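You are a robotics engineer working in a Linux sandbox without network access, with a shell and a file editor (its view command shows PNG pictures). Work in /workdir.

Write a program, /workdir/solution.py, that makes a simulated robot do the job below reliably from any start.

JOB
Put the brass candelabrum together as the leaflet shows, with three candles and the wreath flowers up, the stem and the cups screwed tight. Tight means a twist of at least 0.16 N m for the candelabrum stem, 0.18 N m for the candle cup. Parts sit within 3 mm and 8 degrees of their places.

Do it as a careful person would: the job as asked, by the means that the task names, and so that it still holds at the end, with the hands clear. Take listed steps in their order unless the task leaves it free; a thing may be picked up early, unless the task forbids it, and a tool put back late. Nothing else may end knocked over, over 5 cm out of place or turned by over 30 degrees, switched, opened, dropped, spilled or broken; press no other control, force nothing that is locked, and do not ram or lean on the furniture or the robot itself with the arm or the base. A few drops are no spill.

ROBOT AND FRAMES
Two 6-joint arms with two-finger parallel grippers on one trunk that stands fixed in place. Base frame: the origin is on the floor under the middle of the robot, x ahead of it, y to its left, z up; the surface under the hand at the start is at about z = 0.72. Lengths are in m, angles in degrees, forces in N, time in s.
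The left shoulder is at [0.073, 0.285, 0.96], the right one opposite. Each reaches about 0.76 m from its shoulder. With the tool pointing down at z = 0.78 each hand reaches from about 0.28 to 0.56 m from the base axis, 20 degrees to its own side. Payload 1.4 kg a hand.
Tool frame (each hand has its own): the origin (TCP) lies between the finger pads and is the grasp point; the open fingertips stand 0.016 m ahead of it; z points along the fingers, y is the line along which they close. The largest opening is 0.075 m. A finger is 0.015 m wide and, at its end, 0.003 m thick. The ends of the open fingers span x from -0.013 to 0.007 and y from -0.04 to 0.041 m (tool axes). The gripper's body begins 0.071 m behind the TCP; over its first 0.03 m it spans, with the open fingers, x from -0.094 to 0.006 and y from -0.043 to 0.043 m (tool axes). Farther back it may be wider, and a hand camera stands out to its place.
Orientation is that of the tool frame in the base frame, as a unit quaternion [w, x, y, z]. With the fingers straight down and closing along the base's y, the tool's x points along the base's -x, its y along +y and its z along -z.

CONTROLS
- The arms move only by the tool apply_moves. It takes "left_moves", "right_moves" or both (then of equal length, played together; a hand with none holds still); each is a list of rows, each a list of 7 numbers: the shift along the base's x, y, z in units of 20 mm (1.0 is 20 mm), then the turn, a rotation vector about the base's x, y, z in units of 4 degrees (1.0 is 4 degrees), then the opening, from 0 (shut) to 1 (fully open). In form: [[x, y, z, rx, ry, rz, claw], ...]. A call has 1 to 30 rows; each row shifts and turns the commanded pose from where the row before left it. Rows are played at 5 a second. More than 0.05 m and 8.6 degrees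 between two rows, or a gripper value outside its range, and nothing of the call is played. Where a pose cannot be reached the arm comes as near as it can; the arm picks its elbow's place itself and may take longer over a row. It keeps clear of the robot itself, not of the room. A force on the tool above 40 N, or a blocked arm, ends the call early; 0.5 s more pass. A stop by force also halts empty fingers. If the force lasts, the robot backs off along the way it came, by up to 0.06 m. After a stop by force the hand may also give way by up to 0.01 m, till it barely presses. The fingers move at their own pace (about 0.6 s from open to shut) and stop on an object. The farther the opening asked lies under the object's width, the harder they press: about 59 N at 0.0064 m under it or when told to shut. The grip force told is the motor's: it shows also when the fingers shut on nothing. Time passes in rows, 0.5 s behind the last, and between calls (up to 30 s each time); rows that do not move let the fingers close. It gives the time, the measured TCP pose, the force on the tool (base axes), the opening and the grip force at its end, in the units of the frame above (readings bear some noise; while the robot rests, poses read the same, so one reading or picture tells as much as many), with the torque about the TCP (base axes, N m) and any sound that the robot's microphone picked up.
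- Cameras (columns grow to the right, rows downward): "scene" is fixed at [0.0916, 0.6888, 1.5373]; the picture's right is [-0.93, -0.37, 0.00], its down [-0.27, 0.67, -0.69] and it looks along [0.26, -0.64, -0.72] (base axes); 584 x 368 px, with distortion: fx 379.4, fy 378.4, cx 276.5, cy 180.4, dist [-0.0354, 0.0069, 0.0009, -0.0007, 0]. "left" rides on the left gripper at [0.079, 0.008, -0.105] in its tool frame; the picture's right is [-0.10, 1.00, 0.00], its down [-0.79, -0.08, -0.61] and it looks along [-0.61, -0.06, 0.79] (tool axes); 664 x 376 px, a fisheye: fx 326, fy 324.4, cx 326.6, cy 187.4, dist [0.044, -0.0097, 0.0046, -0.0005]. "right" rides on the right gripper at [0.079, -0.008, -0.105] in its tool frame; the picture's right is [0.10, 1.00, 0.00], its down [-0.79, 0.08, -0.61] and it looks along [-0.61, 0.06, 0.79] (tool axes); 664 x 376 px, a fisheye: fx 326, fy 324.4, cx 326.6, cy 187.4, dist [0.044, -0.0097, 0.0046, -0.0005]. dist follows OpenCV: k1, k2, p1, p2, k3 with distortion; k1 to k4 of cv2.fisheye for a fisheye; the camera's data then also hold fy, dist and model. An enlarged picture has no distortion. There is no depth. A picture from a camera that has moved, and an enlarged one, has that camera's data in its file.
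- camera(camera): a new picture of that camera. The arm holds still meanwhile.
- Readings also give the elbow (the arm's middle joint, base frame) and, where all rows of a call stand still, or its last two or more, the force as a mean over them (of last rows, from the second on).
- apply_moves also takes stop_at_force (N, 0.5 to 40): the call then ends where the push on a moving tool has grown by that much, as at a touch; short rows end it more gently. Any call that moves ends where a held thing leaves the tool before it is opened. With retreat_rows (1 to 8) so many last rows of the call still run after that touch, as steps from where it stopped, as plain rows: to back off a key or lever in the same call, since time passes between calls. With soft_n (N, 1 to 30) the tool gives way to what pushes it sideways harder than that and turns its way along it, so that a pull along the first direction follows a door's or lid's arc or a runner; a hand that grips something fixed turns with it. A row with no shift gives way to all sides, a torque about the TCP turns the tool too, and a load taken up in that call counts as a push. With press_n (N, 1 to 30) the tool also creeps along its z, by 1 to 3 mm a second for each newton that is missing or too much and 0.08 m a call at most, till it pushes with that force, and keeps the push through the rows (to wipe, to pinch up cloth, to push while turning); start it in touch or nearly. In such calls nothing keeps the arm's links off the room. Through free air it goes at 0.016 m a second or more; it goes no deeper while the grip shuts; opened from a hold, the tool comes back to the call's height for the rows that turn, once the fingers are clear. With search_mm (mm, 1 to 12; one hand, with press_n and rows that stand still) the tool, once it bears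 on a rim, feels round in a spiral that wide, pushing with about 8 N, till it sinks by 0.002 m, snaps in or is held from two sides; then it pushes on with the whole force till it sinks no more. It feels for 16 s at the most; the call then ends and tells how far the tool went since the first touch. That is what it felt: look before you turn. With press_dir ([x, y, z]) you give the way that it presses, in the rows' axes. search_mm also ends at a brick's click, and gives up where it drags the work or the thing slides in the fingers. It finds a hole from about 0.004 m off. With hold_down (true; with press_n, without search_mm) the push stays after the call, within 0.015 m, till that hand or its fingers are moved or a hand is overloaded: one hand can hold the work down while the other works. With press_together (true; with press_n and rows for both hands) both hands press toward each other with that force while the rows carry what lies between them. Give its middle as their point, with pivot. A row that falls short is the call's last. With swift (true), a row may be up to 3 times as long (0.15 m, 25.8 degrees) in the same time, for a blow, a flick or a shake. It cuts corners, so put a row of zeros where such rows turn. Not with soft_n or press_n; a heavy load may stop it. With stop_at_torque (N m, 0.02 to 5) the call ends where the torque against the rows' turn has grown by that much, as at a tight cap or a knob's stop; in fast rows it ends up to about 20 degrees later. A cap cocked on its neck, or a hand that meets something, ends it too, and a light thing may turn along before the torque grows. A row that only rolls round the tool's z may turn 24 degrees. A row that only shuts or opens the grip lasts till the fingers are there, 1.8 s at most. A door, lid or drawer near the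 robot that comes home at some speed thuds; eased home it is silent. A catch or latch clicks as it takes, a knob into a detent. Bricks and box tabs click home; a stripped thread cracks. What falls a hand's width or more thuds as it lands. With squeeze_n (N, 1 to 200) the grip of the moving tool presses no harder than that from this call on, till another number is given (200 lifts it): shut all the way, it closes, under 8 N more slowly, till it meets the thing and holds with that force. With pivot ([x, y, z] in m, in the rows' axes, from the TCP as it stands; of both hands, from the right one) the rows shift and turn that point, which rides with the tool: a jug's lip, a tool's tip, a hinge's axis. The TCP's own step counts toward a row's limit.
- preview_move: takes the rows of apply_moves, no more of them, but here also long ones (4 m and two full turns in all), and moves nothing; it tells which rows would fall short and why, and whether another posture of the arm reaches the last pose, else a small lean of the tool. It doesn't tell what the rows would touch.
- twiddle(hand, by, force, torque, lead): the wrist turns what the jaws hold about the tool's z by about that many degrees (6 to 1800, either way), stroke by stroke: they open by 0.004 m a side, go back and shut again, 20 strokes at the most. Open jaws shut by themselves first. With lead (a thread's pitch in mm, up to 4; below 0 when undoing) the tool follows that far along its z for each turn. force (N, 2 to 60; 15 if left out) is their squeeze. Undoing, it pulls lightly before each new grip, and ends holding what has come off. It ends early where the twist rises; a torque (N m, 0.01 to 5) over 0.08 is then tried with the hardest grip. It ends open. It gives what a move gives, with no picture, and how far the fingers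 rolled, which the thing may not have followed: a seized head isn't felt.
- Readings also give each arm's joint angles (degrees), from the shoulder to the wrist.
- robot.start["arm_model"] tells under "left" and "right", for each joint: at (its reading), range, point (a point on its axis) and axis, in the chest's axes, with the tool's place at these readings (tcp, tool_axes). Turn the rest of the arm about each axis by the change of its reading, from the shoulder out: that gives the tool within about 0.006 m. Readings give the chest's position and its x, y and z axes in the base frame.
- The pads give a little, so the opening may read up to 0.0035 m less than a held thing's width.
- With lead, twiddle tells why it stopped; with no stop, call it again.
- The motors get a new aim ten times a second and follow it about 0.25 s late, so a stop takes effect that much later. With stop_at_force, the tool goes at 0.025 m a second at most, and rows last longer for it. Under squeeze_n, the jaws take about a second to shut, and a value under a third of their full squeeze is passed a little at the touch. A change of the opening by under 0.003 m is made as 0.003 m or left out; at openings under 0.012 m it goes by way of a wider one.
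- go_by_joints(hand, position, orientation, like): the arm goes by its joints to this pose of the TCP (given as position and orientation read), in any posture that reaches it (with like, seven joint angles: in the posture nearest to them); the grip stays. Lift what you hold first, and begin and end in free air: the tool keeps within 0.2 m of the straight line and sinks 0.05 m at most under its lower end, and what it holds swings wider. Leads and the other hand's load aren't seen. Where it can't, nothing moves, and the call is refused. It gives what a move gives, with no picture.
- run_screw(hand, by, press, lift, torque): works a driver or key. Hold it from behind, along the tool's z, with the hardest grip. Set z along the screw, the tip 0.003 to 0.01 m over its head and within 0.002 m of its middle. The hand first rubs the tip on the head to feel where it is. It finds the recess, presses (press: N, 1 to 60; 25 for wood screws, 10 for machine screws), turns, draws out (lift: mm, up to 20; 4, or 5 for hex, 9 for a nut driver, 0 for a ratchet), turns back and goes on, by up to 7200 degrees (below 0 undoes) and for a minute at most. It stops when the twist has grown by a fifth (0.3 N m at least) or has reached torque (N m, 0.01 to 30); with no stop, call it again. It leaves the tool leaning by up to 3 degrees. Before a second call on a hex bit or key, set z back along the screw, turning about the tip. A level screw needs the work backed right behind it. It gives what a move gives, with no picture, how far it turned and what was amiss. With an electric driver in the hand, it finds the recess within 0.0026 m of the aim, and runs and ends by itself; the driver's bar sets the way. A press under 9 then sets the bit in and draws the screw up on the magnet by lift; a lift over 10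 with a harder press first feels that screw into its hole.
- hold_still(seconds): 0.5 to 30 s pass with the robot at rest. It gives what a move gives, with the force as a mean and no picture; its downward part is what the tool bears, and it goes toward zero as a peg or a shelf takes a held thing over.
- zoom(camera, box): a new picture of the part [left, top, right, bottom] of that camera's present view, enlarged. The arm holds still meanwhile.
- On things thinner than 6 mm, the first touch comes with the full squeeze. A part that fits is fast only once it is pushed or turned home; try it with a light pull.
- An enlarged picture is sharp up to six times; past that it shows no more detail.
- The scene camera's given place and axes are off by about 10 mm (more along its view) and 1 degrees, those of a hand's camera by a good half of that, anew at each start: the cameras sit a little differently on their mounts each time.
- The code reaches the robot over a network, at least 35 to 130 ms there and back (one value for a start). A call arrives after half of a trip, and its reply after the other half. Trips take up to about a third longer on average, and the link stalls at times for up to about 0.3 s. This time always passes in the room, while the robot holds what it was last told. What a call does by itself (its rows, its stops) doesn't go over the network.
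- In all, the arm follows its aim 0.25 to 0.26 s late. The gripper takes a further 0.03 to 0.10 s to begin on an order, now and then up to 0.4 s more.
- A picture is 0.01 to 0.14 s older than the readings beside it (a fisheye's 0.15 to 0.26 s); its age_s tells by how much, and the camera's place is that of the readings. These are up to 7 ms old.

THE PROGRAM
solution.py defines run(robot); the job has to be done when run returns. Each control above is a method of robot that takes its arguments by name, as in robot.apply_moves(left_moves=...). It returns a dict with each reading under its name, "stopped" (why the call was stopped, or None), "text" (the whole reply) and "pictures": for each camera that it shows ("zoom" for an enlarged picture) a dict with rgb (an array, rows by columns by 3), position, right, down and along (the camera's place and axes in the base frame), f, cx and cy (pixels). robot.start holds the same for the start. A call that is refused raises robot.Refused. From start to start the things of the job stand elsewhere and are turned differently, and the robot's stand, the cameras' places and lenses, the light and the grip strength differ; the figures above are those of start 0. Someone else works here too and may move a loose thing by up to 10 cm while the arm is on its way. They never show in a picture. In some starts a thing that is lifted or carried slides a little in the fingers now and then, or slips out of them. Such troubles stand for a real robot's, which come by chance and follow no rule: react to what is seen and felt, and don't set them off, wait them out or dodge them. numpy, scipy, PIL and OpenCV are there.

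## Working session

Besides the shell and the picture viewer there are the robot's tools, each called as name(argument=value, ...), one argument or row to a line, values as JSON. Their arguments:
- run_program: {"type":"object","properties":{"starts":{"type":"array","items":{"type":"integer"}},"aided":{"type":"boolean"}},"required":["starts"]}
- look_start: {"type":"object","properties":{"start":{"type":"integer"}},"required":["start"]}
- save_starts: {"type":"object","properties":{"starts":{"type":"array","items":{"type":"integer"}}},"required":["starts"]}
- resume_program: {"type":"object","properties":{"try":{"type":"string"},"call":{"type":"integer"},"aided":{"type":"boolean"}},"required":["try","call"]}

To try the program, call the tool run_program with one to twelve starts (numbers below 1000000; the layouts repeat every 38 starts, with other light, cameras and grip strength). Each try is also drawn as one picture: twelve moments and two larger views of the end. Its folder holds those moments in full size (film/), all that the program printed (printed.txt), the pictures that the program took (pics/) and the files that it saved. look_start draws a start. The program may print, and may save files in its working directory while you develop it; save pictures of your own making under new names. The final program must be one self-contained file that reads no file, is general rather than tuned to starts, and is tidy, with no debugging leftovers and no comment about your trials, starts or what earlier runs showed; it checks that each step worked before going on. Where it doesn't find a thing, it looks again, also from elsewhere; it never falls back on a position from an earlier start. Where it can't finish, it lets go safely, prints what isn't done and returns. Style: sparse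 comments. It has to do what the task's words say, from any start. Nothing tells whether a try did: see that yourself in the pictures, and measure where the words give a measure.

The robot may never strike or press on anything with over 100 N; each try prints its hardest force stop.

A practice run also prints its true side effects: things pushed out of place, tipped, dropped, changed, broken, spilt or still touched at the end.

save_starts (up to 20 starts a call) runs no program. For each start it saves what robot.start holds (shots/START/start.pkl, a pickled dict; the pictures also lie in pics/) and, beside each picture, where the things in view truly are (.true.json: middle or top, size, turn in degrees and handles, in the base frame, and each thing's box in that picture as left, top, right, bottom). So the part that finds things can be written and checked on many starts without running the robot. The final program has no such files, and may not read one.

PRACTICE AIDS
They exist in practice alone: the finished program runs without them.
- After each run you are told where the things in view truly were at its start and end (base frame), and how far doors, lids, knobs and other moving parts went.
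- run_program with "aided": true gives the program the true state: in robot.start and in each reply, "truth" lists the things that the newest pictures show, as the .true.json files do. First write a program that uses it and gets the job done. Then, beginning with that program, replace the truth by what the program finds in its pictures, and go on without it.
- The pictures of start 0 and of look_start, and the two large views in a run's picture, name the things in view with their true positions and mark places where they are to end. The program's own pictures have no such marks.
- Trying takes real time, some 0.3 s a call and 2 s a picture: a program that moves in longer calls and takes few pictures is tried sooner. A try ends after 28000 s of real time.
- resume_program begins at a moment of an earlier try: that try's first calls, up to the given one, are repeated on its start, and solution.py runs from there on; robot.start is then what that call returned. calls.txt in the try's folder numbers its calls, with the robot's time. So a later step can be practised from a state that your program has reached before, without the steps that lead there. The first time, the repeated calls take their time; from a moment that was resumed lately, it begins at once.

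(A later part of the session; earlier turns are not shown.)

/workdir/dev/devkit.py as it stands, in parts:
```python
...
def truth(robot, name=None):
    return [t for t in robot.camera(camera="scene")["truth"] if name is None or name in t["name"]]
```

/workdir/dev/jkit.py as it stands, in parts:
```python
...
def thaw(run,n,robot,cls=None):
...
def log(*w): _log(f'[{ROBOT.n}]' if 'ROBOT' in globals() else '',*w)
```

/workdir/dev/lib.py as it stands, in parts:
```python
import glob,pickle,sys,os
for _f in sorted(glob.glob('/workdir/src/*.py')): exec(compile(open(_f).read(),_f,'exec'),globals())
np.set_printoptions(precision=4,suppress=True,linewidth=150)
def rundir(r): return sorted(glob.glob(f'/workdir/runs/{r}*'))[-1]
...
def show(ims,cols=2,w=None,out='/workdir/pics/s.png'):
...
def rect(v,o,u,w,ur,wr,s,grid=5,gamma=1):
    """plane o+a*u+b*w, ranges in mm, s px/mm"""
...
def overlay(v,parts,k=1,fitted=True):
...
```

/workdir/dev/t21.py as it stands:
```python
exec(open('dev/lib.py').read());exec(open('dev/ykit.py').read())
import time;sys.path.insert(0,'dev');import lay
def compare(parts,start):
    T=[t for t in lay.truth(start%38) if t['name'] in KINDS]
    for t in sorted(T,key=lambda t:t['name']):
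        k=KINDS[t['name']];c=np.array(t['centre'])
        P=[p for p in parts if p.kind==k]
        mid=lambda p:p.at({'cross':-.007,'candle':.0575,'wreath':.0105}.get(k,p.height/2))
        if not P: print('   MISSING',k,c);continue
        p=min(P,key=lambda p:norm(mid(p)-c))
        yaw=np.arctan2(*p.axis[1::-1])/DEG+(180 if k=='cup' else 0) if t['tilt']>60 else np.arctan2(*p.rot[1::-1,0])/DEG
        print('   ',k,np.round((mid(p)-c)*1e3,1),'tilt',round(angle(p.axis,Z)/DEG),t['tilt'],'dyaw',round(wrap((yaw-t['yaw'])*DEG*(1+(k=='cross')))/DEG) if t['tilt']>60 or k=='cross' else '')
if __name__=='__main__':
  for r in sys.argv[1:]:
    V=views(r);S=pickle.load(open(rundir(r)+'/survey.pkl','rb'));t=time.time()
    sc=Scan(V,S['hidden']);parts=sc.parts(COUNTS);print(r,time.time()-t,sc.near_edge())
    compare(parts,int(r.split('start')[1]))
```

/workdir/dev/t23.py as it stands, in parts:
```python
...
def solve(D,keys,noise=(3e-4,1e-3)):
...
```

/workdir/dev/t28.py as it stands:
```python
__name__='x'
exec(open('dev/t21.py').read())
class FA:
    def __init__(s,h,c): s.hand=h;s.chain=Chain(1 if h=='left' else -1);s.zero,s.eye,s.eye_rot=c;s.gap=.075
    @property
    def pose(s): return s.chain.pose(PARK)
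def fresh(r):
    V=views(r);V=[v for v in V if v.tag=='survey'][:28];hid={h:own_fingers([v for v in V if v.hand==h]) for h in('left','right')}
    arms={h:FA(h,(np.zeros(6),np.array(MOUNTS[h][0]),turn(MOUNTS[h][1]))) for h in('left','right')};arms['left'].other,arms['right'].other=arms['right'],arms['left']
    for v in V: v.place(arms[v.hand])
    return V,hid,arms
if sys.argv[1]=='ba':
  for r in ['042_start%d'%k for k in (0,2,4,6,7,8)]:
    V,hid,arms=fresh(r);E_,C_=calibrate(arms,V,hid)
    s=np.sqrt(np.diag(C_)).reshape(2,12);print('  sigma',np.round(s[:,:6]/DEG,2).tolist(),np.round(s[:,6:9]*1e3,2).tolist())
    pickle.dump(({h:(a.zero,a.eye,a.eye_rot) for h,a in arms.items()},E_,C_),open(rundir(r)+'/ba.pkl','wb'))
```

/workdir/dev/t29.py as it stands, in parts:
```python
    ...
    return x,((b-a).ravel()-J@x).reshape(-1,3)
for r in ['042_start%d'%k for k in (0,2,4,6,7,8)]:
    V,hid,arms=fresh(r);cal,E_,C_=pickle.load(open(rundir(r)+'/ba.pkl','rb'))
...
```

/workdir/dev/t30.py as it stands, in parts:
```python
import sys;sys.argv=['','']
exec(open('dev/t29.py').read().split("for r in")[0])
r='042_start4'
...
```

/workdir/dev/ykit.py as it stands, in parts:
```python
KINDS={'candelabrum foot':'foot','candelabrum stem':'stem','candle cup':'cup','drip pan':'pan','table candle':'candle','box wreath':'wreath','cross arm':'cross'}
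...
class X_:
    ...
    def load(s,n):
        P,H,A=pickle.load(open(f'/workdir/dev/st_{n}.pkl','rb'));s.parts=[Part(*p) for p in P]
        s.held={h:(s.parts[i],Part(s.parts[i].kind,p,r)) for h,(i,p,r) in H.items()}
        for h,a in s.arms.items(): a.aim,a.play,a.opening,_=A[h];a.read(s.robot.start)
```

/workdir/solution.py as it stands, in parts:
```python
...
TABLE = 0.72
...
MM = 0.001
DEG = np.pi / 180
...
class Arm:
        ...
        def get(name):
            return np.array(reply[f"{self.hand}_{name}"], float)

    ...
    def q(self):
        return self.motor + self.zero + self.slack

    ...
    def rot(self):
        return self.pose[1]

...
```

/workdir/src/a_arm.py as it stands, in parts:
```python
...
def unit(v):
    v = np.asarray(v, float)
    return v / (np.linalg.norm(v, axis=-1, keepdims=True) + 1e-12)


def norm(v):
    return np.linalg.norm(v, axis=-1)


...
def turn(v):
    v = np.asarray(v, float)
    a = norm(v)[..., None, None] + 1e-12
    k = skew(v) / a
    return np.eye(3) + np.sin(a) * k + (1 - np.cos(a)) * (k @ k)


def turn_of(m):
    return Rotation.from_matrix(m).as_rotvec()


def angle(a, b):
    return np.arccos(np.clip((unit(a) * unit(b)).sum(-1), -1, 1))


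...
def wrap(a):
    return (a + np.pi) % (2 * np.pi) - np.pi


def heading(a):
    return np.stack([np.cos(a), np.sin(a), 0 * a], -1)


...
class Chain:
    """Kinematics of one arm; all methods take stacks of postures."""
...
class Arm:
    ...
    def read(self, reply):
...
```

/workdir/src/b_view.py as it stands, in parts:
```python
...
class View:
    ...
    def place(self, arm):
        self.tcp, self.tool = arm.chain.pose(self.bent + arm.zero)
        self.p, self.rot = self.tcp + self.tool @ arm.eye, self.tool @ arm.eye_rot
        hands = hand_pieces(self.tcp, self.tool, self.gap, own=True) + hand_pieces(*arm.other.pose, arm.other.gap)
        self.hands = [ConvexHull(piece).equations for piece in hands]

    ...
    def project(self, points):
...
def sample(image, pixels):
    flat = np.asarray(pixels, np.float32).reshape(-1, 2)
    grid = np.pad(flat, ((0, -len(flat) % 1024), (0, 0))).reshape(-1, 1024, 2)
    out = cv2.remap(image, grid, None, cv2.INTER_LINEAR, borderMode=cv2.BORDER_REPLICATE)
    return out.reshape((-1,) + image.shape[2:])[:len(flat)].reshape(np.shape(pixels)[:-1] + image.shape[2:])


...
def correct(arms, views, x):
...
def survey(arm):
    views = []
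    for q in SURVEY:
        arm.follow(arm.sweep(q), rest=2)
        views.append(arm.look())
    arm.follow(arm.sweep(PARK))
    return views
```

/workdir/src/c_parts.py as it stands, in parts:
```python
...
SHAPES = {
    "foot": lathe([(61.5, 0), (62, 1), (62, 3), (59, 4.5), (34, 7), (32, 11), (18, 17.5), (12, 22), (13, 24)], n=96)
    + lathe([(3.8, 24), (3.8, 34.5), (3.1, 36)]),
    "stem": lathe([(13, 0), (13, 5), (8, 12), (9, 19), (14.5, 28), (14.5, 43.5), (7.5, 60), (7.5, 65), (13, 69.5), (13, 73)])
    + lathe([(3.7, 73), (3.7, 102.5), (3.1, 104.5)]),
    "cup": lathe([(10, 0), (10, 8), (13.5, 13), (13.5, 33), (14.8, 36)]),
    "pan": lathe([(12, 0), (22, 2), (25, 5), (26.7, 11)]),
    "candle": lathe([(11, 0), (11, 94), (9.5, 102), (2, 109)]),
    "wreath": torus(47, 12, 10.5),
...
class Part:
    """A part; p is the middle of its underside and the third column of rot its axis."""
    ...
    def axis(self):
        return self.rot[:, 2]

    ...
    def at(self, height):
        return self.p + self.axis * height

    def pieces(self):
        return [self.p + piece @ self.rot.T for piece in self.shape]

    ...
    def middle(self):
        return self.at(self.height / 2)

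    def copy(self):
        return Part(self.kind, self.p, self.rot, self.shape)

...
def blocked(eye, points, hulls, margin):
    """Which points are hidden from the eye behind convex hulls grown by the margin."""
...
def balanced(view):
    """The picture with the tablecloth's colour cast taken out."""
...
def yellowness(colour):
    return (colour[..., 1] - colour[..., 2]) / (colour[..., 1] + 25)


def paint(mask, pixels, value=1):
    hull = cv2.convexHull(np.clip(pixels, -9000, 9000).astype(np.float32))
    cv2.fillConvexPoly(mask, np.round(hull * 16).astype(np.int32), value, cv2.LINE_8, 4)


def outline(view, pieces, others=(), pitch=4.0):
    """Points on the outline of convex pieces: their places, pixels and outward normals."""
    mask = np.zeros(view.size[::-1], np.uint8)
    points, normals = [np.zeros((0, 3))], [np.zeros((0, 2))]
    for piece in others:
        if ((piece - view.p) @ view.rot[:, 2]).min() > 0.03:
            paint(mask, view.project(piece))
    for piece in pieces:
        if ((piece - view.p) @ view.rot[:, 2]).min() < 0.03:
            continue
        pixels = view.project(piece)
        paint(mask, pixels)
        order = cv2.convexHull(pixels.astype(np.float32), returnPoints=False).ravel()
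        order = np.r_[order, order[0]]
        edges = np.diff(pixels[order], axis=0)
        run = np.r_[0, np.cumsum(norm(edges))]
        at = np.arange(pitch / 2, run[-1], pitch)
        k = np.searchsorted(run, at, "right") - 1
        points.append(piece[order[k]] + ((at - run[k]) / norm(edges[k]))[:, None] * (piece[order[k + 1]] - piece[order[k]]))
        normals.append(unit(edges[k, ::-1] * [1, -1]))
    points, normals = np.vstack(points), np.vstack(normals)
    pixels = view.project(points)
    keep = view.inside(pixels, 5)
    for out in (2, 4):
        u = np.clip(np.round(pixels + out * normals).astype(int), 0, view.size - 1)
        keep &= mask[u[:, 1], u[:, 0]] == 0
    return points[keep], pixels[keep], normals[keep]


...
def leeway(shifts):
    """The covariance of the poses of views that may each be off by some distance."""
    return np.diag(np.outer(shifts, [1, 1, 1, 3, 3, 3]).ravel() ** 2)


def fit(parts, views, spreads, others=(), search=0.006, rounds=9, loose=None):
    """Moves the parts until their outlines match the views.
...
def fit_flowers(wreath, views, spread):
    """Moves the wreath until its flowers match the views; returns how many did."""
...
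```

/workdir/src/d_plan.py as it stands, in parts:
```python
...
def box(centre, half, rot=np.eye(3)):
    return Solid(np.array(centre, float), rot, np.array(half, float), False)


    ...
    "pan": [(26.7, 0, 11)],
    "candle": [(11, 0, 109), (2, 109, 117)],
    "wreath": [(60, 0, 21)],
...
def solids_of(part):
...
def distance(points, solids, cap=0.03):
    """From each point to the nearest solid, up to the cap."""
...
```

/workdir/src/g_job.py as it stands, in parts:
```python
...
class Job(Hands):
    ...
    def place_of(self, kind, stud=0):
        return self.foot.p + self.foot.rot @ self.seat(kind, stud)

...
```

View /workdir/pics/s.png

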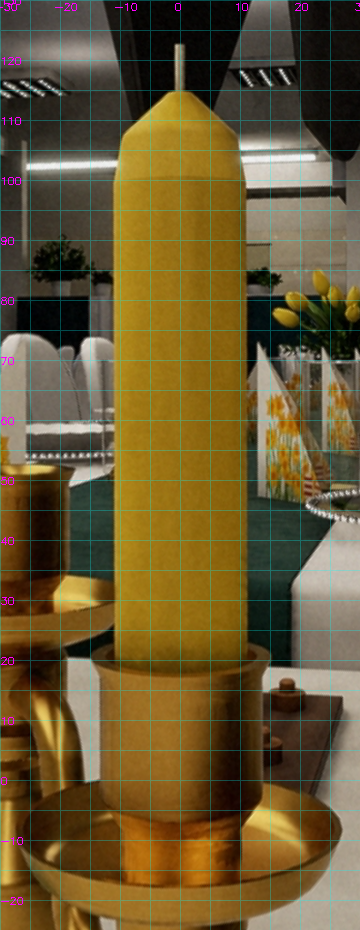

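```bash
cd /workdir && cat > dev/ed.py <<'E'
def sub(p,a,b):
    p='/workdir/src/'+p+'.py' if '/' not in p else p
    s=open(p).read();assert s.count(a)==1,(p,s.count(a),a);open(p,'w').write(s.replace(a,b))
E
python3 - <<'E'
exec(open('/workdir/dev/ed.py').read())
sub('c_parts','[(11, 0), (11, 94), (9.5, 102), (2, 109)]','[(11, 0), (11, 100), (9.6, 108), (2, 115)]')
sub('d_plan','"candle": [(11, 0, 109), (2, 109, 117)]','"candle": [(11, 0, 113), (2, 113, 123)]')
sub('c_parts','    for out in (2, 4):','    for out in (1.2, 2.5, 4):')
sub('dev/ykit.py',"'cross':-.007","'cross':-.011")
sub('dev/t21.py',"'cross':-.007","'cross':-.011")
E
cat > src/e_find.py <<'E'


# ---------------------------------------------------------------- finding the things

CELL = 0.002
GRID = np.stack(np.meshgrid(np.arange(0.11, 0.76, CELL), np.arange(-0.62, 0.7, CELL), TABLE, indexing="ij"), -1)[:, :, 0]
GOLD, GREEN, WOOD, CLOTH = range(4)
COUNTS = {"foot": 1, "wreath": 1, "cross": 1, "stem": 1, "candle": 3, "pan": 3, "cup": 3}
SIZES = {"foot": 0.062, "stem": 0.055, "wreath": 0.06, "cross": 0.1, "pan": 0.028, "cup": 0.024, "candle": 0.06}
# Per kind and whether it lies: the height it rests at, the slices (mm) that show it, the step of the turns tried.
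POSES = {
    ("foot", False): (0.0, (5,), 360), ("wreath", False): (0.0, (14,), 360), ("cross", False): (0.062, (26, 52, 72), 4),
    ("stem", True): (0.0145, (14,), 8), ("stem", False): (0.0, (14, 52, 72), 360), ("pan", False): (0.0, (8,), 360),
    ("candle", True): (0.011, (14,), 8), ("candle", False): (0.006, (52, 95), 360),
    ("cup", True): (0.0145, (14,), 15), ("cup", False): (0.0, (14, 26), 360),
}


def lying(yaw):
    along = heading(np.asarray(yaw, float))
    return np.stack([Z + 0 * along, np.cross(along, Z), along], -1)


def lies(part):
    return bool(abs(part.axis[2]) < 0.5)


def flipped(part):
    """The part turned end for end."""
    return Part(part.kind, part.at(part.height), part.rot * [1, -1, -1])


def at_rest(part, shift=0.005):
    """How a part at rest may be off: its shifts and turns along the base's axes."""
    return [shift, shift, 3e-4, 0.003, 0.003, 0.2 if part.kind == "cross" or part.axis[2] < 0.98 else 1e-3]


def footprint(pieces, corner=GRID[0, 0], size=GRID.shape[:2]):
    mask = np.zeros(size, np.uint8)
    for piece in pieces:
        paint(mask, (piece - corner)[:, 1::-1] / CELL)
    return mask > 0


def patches(mask, least):
    labels, count = ndimage.label(mask)
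    return [cells for cells in (GRID[labels == k] for k in range(1, count + 1)) if len(cells) >= least]


def box_around(cells, height):
    centre, size, yaw = cv2.minAreaRect(np.float32(cells[:, :2]))
    return box([*centre, TABLE + height / 2], np.r_[np.add(size, CELL), height] / 2, turn(Z * yaw * DEG))


class Scan:
    """Level slices above the table: in each cell the share of the views that show gold, green, wood or cloth."""

    def __init__(self, views, hidden, screens=(), doubt=5e-4):
        self.views, self.doubt, self.layers, self.slices = views, doubt, [], {}
        for v in views:
            image = balanced(v)
            red, green, blue = np.moveaxis(image, -1, 0)
            white, yellow = np.percentile(blue[::4, ::4], 80), yellowness(image)
            leaf = (green > 1.1 * red) & (yellow > 0.15)
            wood = (red > 1.13 * green) & (green < 0.6 * white) & ((yellow < 0.25) | (red > 1.6 * green))
            covered = hidden[v.hand].astype(np.uint8)
            for piece in screens:
                if ((piece - v.p) @ v.rot[:, 2]).min() > 0.03:
                    paint(covered, v.project(piece))
            seen = cv2.dilate(covered, np.ones((7, 7), np.uint8)) == 0
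            seen[[0, -1]] = seen[:, [0, -1]] = False
            colours = np.stack([(yellow > 0.25) & ~leaf, leaf, wood, (np.abs(yellow) < 0.07) & (blue > 0.5 * white)], -1)
            self.layers.append(((colours & seen[..., None]).astype(np.uint8) * 255, seen.astype(np.uint8) * 255))
        self.wood = patches(ndimage.binary_opening(self.slice(8)[..., WOOD] > 0.55, iterations=3), 150)

    def slice(self, mm):
        if mm not in self.slices:
            total, count = np.zeros(GRID.shape[:2] + (4,), np.float32), np.zeros(GRID.shape[:2], np.float32)
            for v, (colours, seen) in zip(self.views, self.layers):
                points = GRID + Z * mm * MM
                far = norm(points - v.p)
                near = (far < 0.6) & (v.p[2] - points[..., 2] > 0.35 * far)
                pixels = v.project(points[near])
                total[near] += sample(colours, pixels)
                count[near] += sample(seen, pixels)
            self.slices[mm] = total / np.maximum(count, 500)[..., None]
        return self.slices[mm]

    def guesses(self, kind, flat):
        """The places where the slices look most like a part at rest, each with its likeness."""
        height, levels, step = POSES[kind, flat]
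        n = int(SIZES[kind] / CELL) + 8
        yaws = np.arange(0, 360 if kind == "stem" else 180, step) * DEG
        models = [Part(kind, Z * height, lying(yaw) if flat else turn(Z * yaw)) for yaw in yaws]
        likeness = np.zeros((len(yaws),) + GRID.shape[:2], np.float32)
        for model, score in zip(models, likeness):
            model.p[:2] -= model.middle[:2]
            for mm in levels:
                cut = [piece for piece in model.pieces() if piece[:, 2].min() <= mm * MM <= piece[:, 2].max()]
                inside = footprint(cut, -np.full(3, n * CELL), (2 * n + 1,) * 2)
                away = ndimage.distance_transform_edt(~inside)
                band = (away > 1.5) & (away < 4.5)
                image = np.ascontiguousarray(self.slice(mm)[..., GREEN if kind == "wreath" else GOLD])
                score += cv2.filter2D(image, -1, np.float32(inside / inside.sum() - band / band.sum())) / len(levels)
        best = likeness.max(0)
        for i, j in np.argwhere((best == ndimage.maximum_filter(best, 15)) & (best > 0.25)):
            model = models[likeness[:, i, j].argmax()]
            yield float(best[i, j]), Part(kind, GRID[i, j] + model.p, model.rot)

    def nearest(self, part):
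        def cost(v):
            hidden = not v.inside(v.project(part.middle), 15) or blocked(v.p, part.middle[None], v.hands, 0.002)[0]
            return norm(v.p - part.middle) + 0.15 * (1 - unit(v.p - part.middle)[2]) + hidden

        return sorted(self.views, key=cost)[:6]

    def propped(self, part):
        """Whether a small part may be leaning on a wooden holder."""
        return (part.kind == "pan" or lies(part)) and any(norm((cells - part.middle)[:, :2]).min() < 0.036 for cells in self.wood)

    def check(self, guess, others):
        """The pose near a guess that fits the views best, and how well it does."""
        views = self.nearest(guess)
        if guess.kind == "wreath":
            return (0.8 if fit_flowers(guess, views, at_rest(guess)) >= 3 else 0.4), guess
        others = [other for other in others if norm(other.middle - guess.middle) < 0.16]
        trials = [(guess.copy(), at_rest(guess), 0.0)]
        if guess.kind in ("cup", "pan") or lies(guess) and guess.kind == "candle":
            trials.append((flipped(guess), at_rest(guess), 0.0 if lies(guess) else 0.1))
        if self.propped(guess):
            trials += [(Part(part.kind, part.p + Z * 0.004, part.rot), [0.005, 0.005, 0.005, 0.2, 0.2, spread[5]], handicap + 0.06)
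                       for part, spread, handicap in trials if part.axis[2] > -0.5]
        scores = [fit([part], views, [spread], others, 0.005, 7, leeway([self.doubt] * len(views)))[0][0] - handicap for part, spread, handicap in trials]
        log("   check", guess.kind, np.round(scores, 2), trials[np.argmax(scores)][0].middle)
        return max(scores), trials[np.argmax(scores)][0]

    def parts(self, wanted, known=()):
        """Up to so many loose parts of each kind."""
        found = []
        guesses = [pair for kind, flat in POSES if wanted[kind] for pair in self.guesses(kind, flat)]
        for likeness, guess in sorted(guesses, key=lambda pair: -pair[0] - 3 * SIZES[pair[1].kind]):
            solids = [solid for part in (*found, *known) for solid in solids_of(part)]
            if sum(part.kind == guess.kind for part in found) < wanted[guess.kind] and distance(guess.middle, solids) > 0.004:
                score, part = self.check(guess, [*found, *known])
                log("  guess", guess.kind, round(likeness, 2), round(score, 2))
                if score > 0.35 and likeness + score > 0.9:
                    found.append(part)
        return found

    def near_edge(self):
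        """How far ahead the table begins, on the right and on the left."""
        cloth = self.slice(0)[..., CLOTH]
        return [GRID[(cloth[:, np.abs(GRID[0, :, 1] - y) < 0.15].mean(1) > 0.4).argmax(), 0, 0] for y in (-0.27, 0.27)]


def recalibrate(arms, views, parts, effect, covariance):
    """Improves the calibration by the outlines of parts that rest at known heights."""
    covariance = 9 * covariance
    doubt = effect @ covariance @ effect.T + leeway([4e-4] * len(views))
    fit(parts, views, [at_rest(part, 0.01) for part in parts], rounds=7, loose=doubt)
    moved = np.concatenate([np.r_[v.fitted[0] - v.p, turn_of(v.fitted[1] @ v.rot.T)] for v in views])
    correct(arms, views, covariance @ effect.T @ np.linalg.solve(doubt, moved))
E
cat > dev/t32.py <<'E'
import sys;A=sys.argv[1:];sys.argv=['','']
exec(open('dev/t29.py').read().split("for r in")[0])
def report(parts,start):
    T=[t for t in lay.truth(start%38) if t['name'] in KINDS];mid=lambda p:p.at({'cross':-.011,'candle':.0575,'wreath':.0105}.get(p.kind,p.height/2))
    pairs=[]
    for t in T:
        P=[p for p in parts if p.kind==KINDS[t['name']] and norm(mid(p)-t['centre'])<.035]
        if P: pairs.append((t,P[0]))
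        else: print('   MISSING',t['name'],t['centre'])
    for p in parts:
        if all(p is not q for _,q in pairs): print('   FALSE',p.kind,p.middle)
    a=np.array([t['centre'] for t,_ in pairs]);b=np.array([mid(p) for _,p in pairs]);c=a.mean(0)
    J=np.vstack([[[1,0,-(p-c)[1]],[0,1,(p-c)[0]]] for p in a]);x=np.linalg.lstsq(J,(b-a)[:,:2].ravel(),rcond=None)[0];e=b-a;e[:,:2]-=(J@x).reshape(-1,2)
    print('   offset',np.round(x[:2]*1e3,1),round(x[2]/DEG,2),'rms',np.round(np.sqrt((e**2).mean(0))*1e3,1))
    for (t,p),k in zip(pairs,e):
        tilt=angle(p.axis,Z)/DEG;yaw=np.arctan2(*p.axis[1::-1])/DEG+(180 if p.kind=='cup' else 0) if t['tilt']>60 else np.arctan2(*p.rot[1::-1,0])/DEG
        dy=wrap((yaw-t['yaw'])*DEG*(1+(p.kind=='cross')))/DEG if t['tilt']>60 or p.kind=='cross' else 0
        if norm(k)>.002 or abs(tilt-t['tilt'])>3 or abs(dy)>4 or t['tilt'] not in(0,90): print('     ',p.kind,np.round(k*1e3,1),'tilt',round(tilt),t['tilt'],'dyaw',round(dy))
if __name__!='lib':
  for r in A or ['042_start%d'%k for k in (0,2,4,6,7,8)]:
    V,hid,arms=fresh(r);cal,E_,C_=pickle.load(open(rundir(r)+'/ba.pkl','rb'))
    for h,a in arms.items(): a.zero,a.eye,a.eye_rot=cal[h]
    for v in V: v.place(arms[v.hand])
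    t=time.time();sc=Scan(V,hid,doubt=.002);P=[p for p in sc.parts(COUNTS) if p.kind!='wreath' and not(sc.propped(p) and p.kind=='pan')]
    print(r,len(P));recalibrate(arms,V,P,E_,C_)
    Q=[p.copy() for p in P];fit(Q,V,[np.array(at_rest(p))*[1,1,20,1,1,1] for p in Q],rounds=5,search=.003,loose=leeway([3e-4]*28));print('   free z',[(p.kind[:3],round(float(q.p[2]-p.p[2])*1e3,1)) for p,q in zip(P,Q)])
    sc=Scan(V,hid);parts=sc.parts(COUNTS);print('  ',round(time.time()-t),'s',np.round(sc.near_edge(),3));report(parts,int(r.split('start')[1]))
    pickle.dump(({h:(a.zero,a.eye,a.eye_rot) for h,a in arms.items()},[(p.kind,p.p,p.rot) for p in parts]),open(rundir(r)+'/found.pkl','wb'))
E
python3 dev/t32.py > /tmp/o.txt; grep -v "check\|guess" /tmp/o.txt
```

```text
Traceback (most recent call last):
  File "/workdir/dev/t32.py", line 21, in <module>
    V,hid,arms=fresh(r);cal,E_,C_=pickle.load(open(rundir(r)+'/ba.pkl','rb'))
               ~~~~~^^^
  File "<string>", line 8, in fresh
  File "/workdir/src/b_view.py", line 63, in own_fingers
    bright = np.sort([cv2.GaussianBlur(v.rgb.max(-1), (0, 0), 1) for v in views], axis=0)[-2]
             ~~~~~~~~~~~~~~~~~~~~~~~~~~~~~~~~~~~~~~~~~~~~~~~~~~~~~~~~~~~~~~~~~~~~~~~~~~~~^^^^
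IndexError: index -2 is out of bounds for axis 0 with size 0
```

```bash
cd /workdir && sed -i 's/import sys;A=sys.argv\[1:\]/import sys;ARGS=sys.argv[1:]/; s/for r in A or/for r in ARGS or/' dev/t32.py && python3 dev/t32.py > /tmp/o.txt; grep -v "check\|guess" /tmp/o.txt
```

```text
042_start0 10
   left [-0.08 -0.4   0.26 -0.25  0.04 -0.03] [ 0.6 -0.  -0.8] [-0.01  0.03  0.  ]
   right [-0.06 -0.55  0.41 -0.37 -0.05 -0.06] [ 0.   0.4 -1.2] [ 0.11  0.12 -0.01]
   free z [('foo', -0.2), ('pan', 4.8), ('ste', 0.2), ('cro', 0.4), ('cup', -0.1), ('cup', -0.0), ('cup', -0.7), ('can', -1.4), ('can', -0.7), ('can', -1.1)]
   27 s [0.182 0.176]
   offset [8.1 5. ] 0.55 rms [0.7 0.6 0.7]
      pan [-1.8 -0.5  0.4] tilt 180 0 dyaw 0
      pan [ 0.6 -0.6  0.7] tilt 8 0 dyaw 0
      pan [-0.1 -0.3 -2.1] tilt 24 22 dyaw 0
042_start2 11
   left [-0.24  0.2  -0.04 -0.25 -0.12 -0.13] [0.5 0.2 0.1] [-0.06 -0.02  0.01]
   right [-0.14  0.13  0.02 -0.34 -0.03 -0.12] [ 0.3 -0.1 -0. ] [ 0.07  0.06 -0.01]
   free z [('foo', 0.1), ('ste', -0.2), ('pan', -0.5), ('cro', 0.1), ('pan', 1.3), ('cup', -0.0), ('cup', 0.0), ('cup', -0.8), ('can', -0.4), ('can', -0.3), ('can', 5.4)]
   28 s [0.164 0.16 ]
   offset [-7.9 -1.9] 0.4 rms [0.8 0.4 0.4]
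      pan [ 1.  -1.1 -0.1] tilt 180 0 dyaw 0
      pan [-2.4 -0.2 -0.3] tilt 0 0 dyaw 0
      pan [ 0.7 -0.4  0.7] tilt 3 0 dyaw 0
042_start4 11
   left [-0.16 -0.27 -0.03  0.    0.18 -0.08] [ 0.9  0.2 -1.3] [-0.03  0.03  0.01]
   right [-0.15 -0.56  0.7  -0.86 -0.07 -0.2 ] [ 0.1 -0.3 -0.9] [ 0.04  0.23 -0.01]
   free z [('foo', -0.3), ('ste', -0.1), ('pan', 3.0), ('pan', 0.2), ('cro', 0.4), ('cup', -0.9), ('cup', -0.0), ('cup', 0.7), ('can', -0.8), ('can', -1.3), ('can', -1.7)]
   26 s [0.158 0.16 ]
   offset [-12.4  -1.2] -0.37 rms [1.  0.5 0.5]
      pan [-0.5  0.2  1. ] tilt 26 22 dyaw 0
      pan [-0.6  0.3  0. ] tilt 180 0 dyaw 0
      pan [-2.4  0.3  0. ] tilt 180 0 dyaw 0
042_start6 10
   left [ 0.03 -0.78  0.26  0.26  0.07  0.06] [ 0.4 -0.1 -1.7] [ 0.04 -0.04 -0.  ]
   right [ 0.29 -0.46 -0.39  0.55 -0.05 -0.07] [ 0.1  0.6 -2. ] [ 0.11  0.11 -0.02]
   free z [('cro', -0.4), ('foo', -0.2), ('ste', -1.7), ('cup', -0.4), ('pan', 3.0), ('cup', -0.4), ('cup', 11.4), ('can', -1.0), ('can', -1.0), ('can', -0.8)]
   28 s [0.228 0.216]
   offset [ 2.9 10.1] 1.14 rms [1.1 1.5 0.4]
      cross [ 1.7  1.9 -0.2] tilt 0 0 dyaw 2
      pan [-1.6 -1.1 -0.5] tilt 4 0 dyaw 0
      pan [-1.1  0.1  0.6] tilt 180 0 dyaw 0
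      cup [-0.9  2.2  0.4] tilt 90 90 dyaw 1
      cup [ 1.2 -2.2  0.4] tilt 90 90 dyaw 1
042_start7 12
   left [-0.07 -0.17 -0.02  0.01  0.13 -0.07] [ 0.4 -0.3 -0.9] [-0.06  0.02  0.01]
   right [-0.12 -0.14  0.02 -0.09 -0.   -0.19] [ 0.6  0.  -0.6] [ 0.07 -0.   -0.02]
   free z [('foo', -0.2), ('ste', -1.5), ('pan', 4.4), ('pan', 2.0), ('pan', 1.6), ('cro', -0.8), ('cup', -0.6), ('cup', 0.1), ('cup', 0.9), ('can', 4.2), ('can', -0.3), ('can', -0.6)]
   27 s [0.27 0.25]
   offset [-6.1 16.6] 2.06 rms [0.9 0.5 0.4]
      pan [ 2.3  0.1 -0.2] tilt 180 0 dyaw 0
042_start8 11
   left [-0.17 -0.39  0.38 -0.24  0.12  0.05] [ 0.4 -0.5 -0.7] [-0.1  -0.01  0.01]
   right [ 0.05 -0.53  0.6  -0.78 -0.14 -0.28] [-0.3 -0.1  0.7] [ 0.07  0.15 -0.03]
   free z [('foo', -0.1), ('ste', -1.2), ('pan', 2.7), ('pan', 2.9), ('cro', -0.4), ('cup', -1.3), ('cup', -0.9), ('cup', -0.9), ('can', 8.8), ('can', -1.2), ('can', -1.3)]
   29 s [0.214 0.204]
   MISSING table candle [0.503, -0.33, 0.783]
   FALSE candle [0.3486 0.5771 0.7836]
   offset [-10.1   6.7] 0.87 rms [0.6 0.5 1. ]
      pan [-0.3 -0.8  0.4] tilt 180 0 dyaw 0
      pan [-1.1  0.1 -3.2] tilt 10 8 dyaw 0
      pan [ 1.3 -1.  -0.4] tilt 180 0 dyaw 0
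```

```bash
cd /workdir && grep "check pan" /tmp/o.txt | head -12; cat > dev/t31.py <<'E'
exec(open('dev/lib.py').read());exec(open('dev/jkit.py').read().split('def tell')[0])
V=views('047');job=thaw('047',None,None);ims=[]
for i in (9,14,19,29):
    v=V[i]
    cups=[Part('cup',job.place_of('pan',s)+Z*.003) for s in(1,-1,0)]
    for c in cups:
        if not v.inside(v.project(c.p),60) or len(ims)>3: continue
        b=Part('cup',c.p,np.eye(3),SHAPES['cup']+[p-Z*.003 for p in SHAPES['pan']])
        s=fit([b],[v],[[.003,.003,.003,.02,.02,1e-3]],loose=leeway([1e-5]))[0][0];print(i,s,b.p-c.p,np.arcsin(unit(v.p-b.p)[2])/DEG)
        u=unit(np.cross(b.axis,v.p-b.p))
        if s>.3: ims.append(rect(v,b.at(-.003),u,b.axis,(-32,32),(-15,42),6.2))
r='042_start7';V=views(r);cal,P=pickle.load(open(rundir(r)+'/found.pkl','rb'));S=pickle.load(open(rundir(r)+'/survey.pkl','rb'))
for v in V:
    z,e,er=cal[v.hand];p,rot=Chain(1 if v.hand=='left' else -1).pose(v.bent+z);v.p,v.rot=p+rot@e,rot@er
sc=Scan(V,S['hidden'])
p=[Part(*k) for k in P if k[0]=='pan'][1];p=Part('pan',[*p.middle[:2],TABLE])
print(fit([p],sc.nearest(p),[at_rest(p)])[0][0])
ims=(ims*4)[:4]
for v in sc.nearest(p)+V[:0]:
    u=np.round(v.project(p.middle)).astype(int);h=int(.036*326/norm(v.p-p.middle));k=max(2,round(200/h))
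    im=np.pad(overlay(v,[p],k),((200*k,)*2,(200*k,)*2,(0,0)));u=(u+200)*k
    ims.append(im[u[1]-h*k:u[1]+h*k,u[0]-h*k:u[0]+h*k])
show(ims[:8],4,400)
E
python3 dev/t31.py
```

```text
   check pan [0.7  0.71 0.85] [ 0.3162 -0.0913  0.7169]
   check pan [0.77 0.77] [ 0.2271 -0.3433  0.7255]
   check pan [0.53 0.48 0.78] [ 0.3085 -0.3632  0.727 ]
   check pan [0.7 0.7] [ 0.2287 -0.344   0.7264]
   check pan [0.7  0.58 0.72] [ 0.3187 -0.0913  0.7267]
   check pan [0.52 0.35 0.76] [ 0.3097 -0.364   0.7289]
   check pan [0.93 0.86] [ 0.4731 -0.0634  0.7253]
   check pan [0.85 0.71] [ 0.199  -0.3832  0.7255]
   check pan [0.76 0.51 0.8 ] [ 0.2935 -0.3417  0.7378]
   check pan [0.72 0.81] [ 0.4754 -0.0634  0.7259]
   check pan [0.74 0.62] [ 0.2013 -0.3844  0.7257]
   check pan [0.63 0.29 0.77] [ 0.2951 -0.3429  0.7347]
9 0.32717678100263853 [-0.0027  0.0105  0.0001] 10.786272459719283
9 0.5647058823529412 [ 0.0013 -0.0057 -0.0029] 6.279459692386888
14 0.5098522167487685 [-0.0004 -0.0014 -0.0018] 11.630427588104547
19 0.2613065326633166 [ 0.0005 -0.0024 -0.003 ] 18.701285804324183
19 0.46296296296296297 [-0.0002 -0.0012 -0.0026] 19.670003237875793
0.644927536231884
```

View /workdir/pics/s.png

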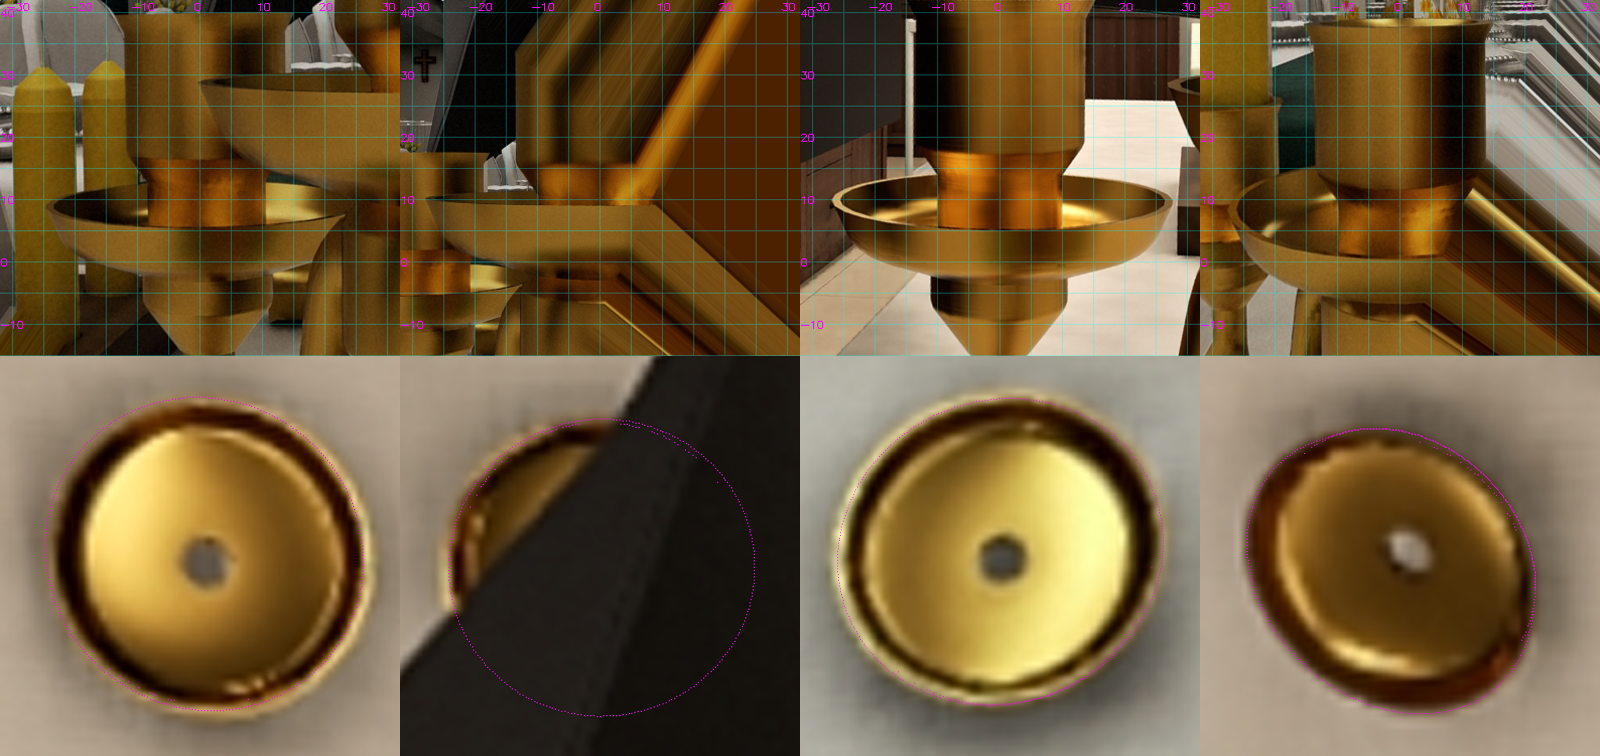

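```bash
cd /workdir && awk '/^042/{print} /check candle/{c=$0} /guess candle/{print c,$0}' /tmp/o.txt | tail -32; grep "guess" /tmp/o.txt | awk '{k=$2; if($3+$4>0.9&&$4>0.35){ if(!(k in a)||$3<a[k])a[k]=$3; if(!(k in b)||$4<b[k])b[k]=$4} else print "rej",$0} END{for(k in a)print k,a[k],b[k]}'
```

```text
   check candle [0.8] [ 0.462  -0.0234  0.7833]   guess candle 0.48 0.8
   check candle [0.78] [ 0.4692 -0.1203  0.7834]   guess candle 0.56 0.78
   check candle [0.78] [ 0.5069 -0.2666  0.7834]   guess candle 0.55 0.78
   check candle [0.83] [ 0.4875 -0.193   0.7833]   guess candle 0.5 0.83
042_start6 10
   check candle [0.83] [ 0.4676 -0.1179  0.7832]   guess candle 0.54 0.83
   check candle [0.81] [ 0.5074 -0.2625  0.7834]   guess candle 0.51 0.81
   check candle [0.85] [ 0.4873 -0.1898  0.7833]   guess candle 0.46 0.85
   check candle [0.42] [ 0.662  -0.5094  0.7835]   guess candle 0.51 0.42
   check candle [0.37] [0.3901 0.6317 0.7835]   guess candle 0.47 0.37
   check candle [0.78] [ 0.5816 -0.1194  0.7834]   guess candle 0.47 0.78
   check candle [0.81] [ 0.5858 -0.2686  0.7835]   guess candle 0.47 0.81
042_start7 12
   check candle [0.39] [ 0.6624 -0.5102  0.7835]   guess candle 0.48 0.39
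   check candle [0.36] [0.3898 0.6309 0.7835]   guess candle 0.47 0.36
   check candle [0.78] [ 0.5819 -0.1197  0.7834]   guess candle 0.46 0.78
   check candle [0.76] [ 0.5872 -0.2696  0.7834]   guess candle 0.45 0.76
   check candle [0.19 0.21 0.12 0.28] [0.4217 0.6635 0.738 ]   guess candle 0.43 0.28
   check candle [0.16] [ 0.6883 -0.5744  0.7834]   guess candle 0.42 0.16
   check candle [0.31 0.28] [ 0.7567 -0.6141  0.731 ]   guess candle 0.41 0.31
   check candle [0.76] [ 0.5844 -0.1949  0.7833]   guess candle 0.4 0.76
   check candle [0.41] [0.3511 0.5773 0.7835]   guess candle 0.52 0.41
   check candle [0.4] [ 0.5974 -0.576   0.7835]   guess candle 0.5 0.4
   check candle [0.83] [ 0.4855 -0.1747  0.7834]   guess candle 0.49 0.83
   check candle [0.23 0.13] [0.4353 0.0416 0.731 ]   guess candle 0.48 0.23
   check candle [0.76] [ 0.4905 -0.249   0.7835]   guess candle 0.47 0.76
042_start8 11
   check candle [0.4] [0.3486 0.5771 0.7836]   guess candle 0.53 0.4
   check candle [0.81] [ 0.4867 -0.1726  0.7831]   guess candle 0.5 0.81
   check candle [0.37] [ 0.6007 -0.5754  0.7835]   guess candle 0.49 0.37
   check candle [0.36] [0.35   0.6942 0.7835]   guess candle 0.48 0.36
   check candle [0.74] [ 0.4922 -0.2473  0.7833]   guess candle 0.48 0.74
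rej   guess candle 0.47 0.35
rej   guess candle 0.47 0.37
rej   guess candle 0.48 0.39
rej   guess candle 0.47 0.36
rej   guess candle 0.43 0.28
rej   guess candle 0.42 0.16
rej   guess candle 0.41 0.31
rej   guess candle 0.5 0.4
rej   guess candle 0.48 0.23
rej   guess candle 0.49 0.37
rej   guess candle 0.48 0.36
pan 0.55 0.63
cross 0.58 0.56
wreath 0.48 0.8
foot 0.7 0.91
candle 0.4 0.4
cup 0.7 0.43
stem 0.69 0.8
```

```bash
cd /workdir
grep -h "measure\|peck\|down\|tighten\|screw\|plan" runs/043_start1/log.txt runs/047_start1/log.txt | cut -c1-190 | head -70; grep -h stroke runs/047_start1/log.txt | head -9
```

```text
[107] plan wreath 0 1.55 left
[120]   measure wreath 0.68 0.76 [-0.6221 -0.0251  1.8457] [-0.  -1.2  0. ] base [-0.2154 -1.7072 -1.4967] [ 0.1  0.5 -0. ]
[121]   down [-2.6055  2.3321 -9.414 ] [-3.2  2.4  0.9] 0.006
[127] plan cross 0 0.29 left
[141]   measure cross 0.56 0.71 [-0.3108  0.296  -0.7242] [ 0.6  0.8 -0.4] base [ 0.0623 -0.6573 -2.6679] [0.1 0.6 0. ]
[143]   peck [-0.2 -0.2] [ 0.4698  0.0196 -9.353 ] [ 0.2  0.5 -1.5]
[144]   down [  0.1176   0.4615 -24.8488] [ 1.5 -1.6  4.7] 0.029
[146]   measure cross 0.65 0.7 [ 0.7389 -0.0293  0.0197] [-0.5 -0.2  0.2] base [-0.0138  0.4651 -2.4861] [0.1 0.1 0. ]
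[146]   seen down [  0.7337   0.5816 -25.1283]
[152] plan pan 1 0.43 right
[167]   measure pan 0.71 0.81 [-3.142   0.3035  3.9994] [-0.   2.2 -0.1] base [-0.0827  2.2877 -3.8235] [0.6 0.9 0.5]
[169]   peck [-0.2 -0.2] [-0.4152 -0.259  -7.9246] [0.3 0.4 0.3]
[170]   down [ -2.1266  -1.1205 -15.3175] [-1.1  0.3  2. ] 0.012
[172]   measure pan 0.66 0.72 [ 3.4389  0.6872 -3.4713] [1.3 1.  0. ] base [-1.0972  2.0717 -3.304 ] [ 1.1  0.8 -3.1]
[172]   seen down [ -0.8922   1.3468 -11.8347]
[178] plan pan -1 0.53 left
[191]   measure pan 0.8 0.76 [ 0.7236  0.0564 -2.1069] [ 1.2 -1.   0. ] base [ 0.5634 -4.8224 -0.4748] [0.  0.8 1. ]
[193]   peck [-0.2 -0.2] [-0.5843  0.5453 -8.4979] [0.4 2.2 1.1]
[194]   down [ -0.7543   0.3529 -10.8088] [1.  0.1 1.4] 0.012
[196]   measure pan 0.76 0.8 [-0.9393 -0.3099  1.1075] [-0.6 -0.7 -0.1] base [ 0.3259  0.621  -0.867 ] [0.2 0.5 0.3]
[196]   seen down [  0.1782  -0.5411 -11.5453]
[229] plan cup 0 0.97 right
[243]   measure cup 0.88 0.61 [ 0.193   0.622  -2.1928] [0.  0.5 0.1] base [-0.159  -0.9706 -0.3326] [ 0.3  0.8 -0.8]
[245]   peck [-0.2 -0.2] [ 0.8973  0.6781 -1.8739] [-1.2 -2.8  4.1]
[248]   peck [-0.2 -0.2] [-0.0394 -0.0264 -5.5531] [-0.4 -0.2  1.6]
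[249]   down [ 0.0976  0.151  -5.1408] [0.5 1.  1.6] 0.006
[251]   measure cup 0.91 0.6 [ 0.4294  0.1063 -0.3833] [-0.1  0.4  0.4] base [0.0919 0.0403 0.047 ] [ 0.4  0.5 -0.3]
[251]   seen down [ 0.4506 -0.2928 -5.7998]
[255] screw cup right 142.42403668585854 -47.57596331414143
[290]   tighten stopped in row 12 (right hand): the torque grew by the amount asked; the commanded pose is now the measured one 10 0.0276 [ 0.04 -0.14  0.  ] [-0.9  0.   1.1]
[294] plan cup 1 1.75 right
[307]   measure cup 0.88 0.74 [ 0.582  -0.3882 -1.722 ] [-0.1 -1.2  0.3] base [ 0.2991  0.5005 -0.207 ] [ 0.4  0.9 -0.1]
[309]   peck [-0.2 -0.2] [-0.9088  0.3649 -6.0127] [-2.5 -1.9  3. ]
[310]   down [-0.6763  0.1495 -5.6385] [3.5 1.  1.7] 0.006
[312]   measure cup 0.92 0.72 [-1.1286 -0.0144  0.6643] [-0.2 -0.8  0.6] base [-0.7115  0.3834  0.1941] [0.4 0.8 0.1]
[312]   seen down [ 0.0389  0.8921 -5.1944]
[316] screw cup right 127.96663986902045 -62.03336013097958
[351]   tighten stopped in row 26 (right hand): the torque grew by the amount asked; the commanded pose is now the measured one 26 0.0276 [-0.27  0.08 -0.12] [-1.4  0.1 -0.1]
[368] plan cup -1 0.93 left
[384]   measure cup 0.8 0.63 [0.7673 0.1996 1.0658] [0.7 1.9 0.7] base [-0.1604 -1.6612  0.3344] [-0.1  1.2 -1.3]
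[386]   peck [-0.2 -0.2] [-1.3842 -0.8051 -5.845 ] [-0.2  0.9  2.1]
[387]   down [-0.9665 -0.8845 -5.1971] [ 6.1  0.  -1.6] 0.006
[389]   measure cup 0.86 0.62 [-0.0449 -0.0071 -0.0805] [0.3 1.1 0.4] base [-0.6299 -0.8227  0.554 ] [-0.3  1.3  0.3]
[389]   seen down [-0.2461 -0.4144 -5.2614]
[393] screw cup left 45.51424309677132 -144.48575690322866
[428]   tighten stopped in row 6 (left hand): the torque grew by the amount asked; the commanded pose is now the measured one 4 0.0276 [0.15 0.24 0.04] [ 0.5 -0.9  0.2]
[432] plan candle 1 0.32 right
[445]   measure candle 0.99 0.8 [1.8195 0.5263 0.5478] [-0.  -0.1 -0.1] base [0.2836 2.9464 1.9009] [0.5 1.  0.9]
[447]   peck [-0.2 -0.2] [ 0.8526 -0.3769 -4.9581] [2.1 1.1 1.1]
[448]   down [  0.5784  -0.5417 -17.9411] [0.1 1.  7.4] 0.022
[450]   measure candle 0.89 0.74 [-0.7067  0.1022 -4.5188] [ 0.3 -0.  -0.1] base [ 1.3358 -0.6807  1.3854] [ 0.4  0.8 -0.1]
[450]   seen down [ -0.2373  -0.0842 -13.1119]
[456] plan candle -1 0.43 right
[469]   measure candle 0.9 0.73 [ 2.2003  0.2784 -0.5683] [ 0.8 -0.3 -0.3] base [-1.0204 -1.1179  2.4593] [ 0.2  0.5 -0.9]
[471]   peck [-0.2 -0.2] [ 0.0334  0.0804 -7.6864] [-0.4  0.7  1.5]
[472]   down [  0.5693   1.7373 -17.0753] [-1.5 -1.   5.7] 0.022
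[474]   measure candle 0.94 0.64 [-1.8899  0.1752 -2.9117] [-0.1  1.4  0.1] base [-1.1357 -0.2015  2.3439] [ 0.1  0.9 -0.3]
[474]   seen down [ -0.1041   0.3876 -13.5375]
[480] plan candle 0 0.48 right
[496]   measure candle 0.58 0.58 [2.7662 0.76   2.7629] [-0.7 -1.1  0.2] base [1.4277 1.2556 2.5513] [0.2 0.9 0.8]
[498]   peck [-0.2 -0.2] [2.9981 2.2862 0.1998] [2.2 2.2 6.9]
[501]   peck [-0.2 -0.2] [ 0.4482 -0.1355 -7.8575] [ 0.6 -0.1  1. ]
[502]   down [  1.025   -0.0205 -20.884 ] [0.6 0.2 5.4] 0.022
[504]   measure candle 0.9 0.67 [-1.1686  0.4124 -4.8259] [ 2.   1.9 -0.4] base [ 0.6437 -0.067   2.3715] [ 0.2  0.8 -0. ]
[504]   seen down [  0.6613  -1.9062 -15.6937]
[262]   stroke False 190 0.0285 [-0.06  0.01  0.09] [ 6.1  5.  -0.8] [2.1637 0.9797 2.6218]
[267]   stroke False 380 0.0279 [-0.21  0.19  0.13] [5.7 3.9 0.9] [2.9764 0.167  3.2822]
[272]   stroke False 570 0.0285 [-0.11 -0.01  0.11] [ 2.2  2.3 -0.1] [ 2.9253 -0.1113  1.9921]
[277]   stroke False 760 0.0285 [-0.2   0.18  0.09] [ 5.5  3.3 -0.1] [2.1751 0.8997 2.0995]
[282]   stroke False 950 0.0279 [-0.27  0.22  0.1 ] [5.3 4.4 0.8] [2.5372 0.8015 1.5833]
[287]   stroke True 1086 0.0279 [-0.25  0.03 -0.15] [-1.9 -1.5  0.3] [2.5918 0.8757 0.2863]
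[323]   stroke False 190 0.0279 [-0.08  0.05  0.09] [ 4.8  3.8 -1.1] [0.6214 0.8777 2.469 ]
[328]   stroke False 380 0.0282 [-0.13  0.06  0.07] [4.4 2.6 0.6] [ 1.3668 -0.1801  4.2947]
[333]   stroke False 570 0.0288 [-0.25  0.31  0.09] [ 7.2  4.3 -0.2] [ 1.8509 -0.7147  3.5356]
```

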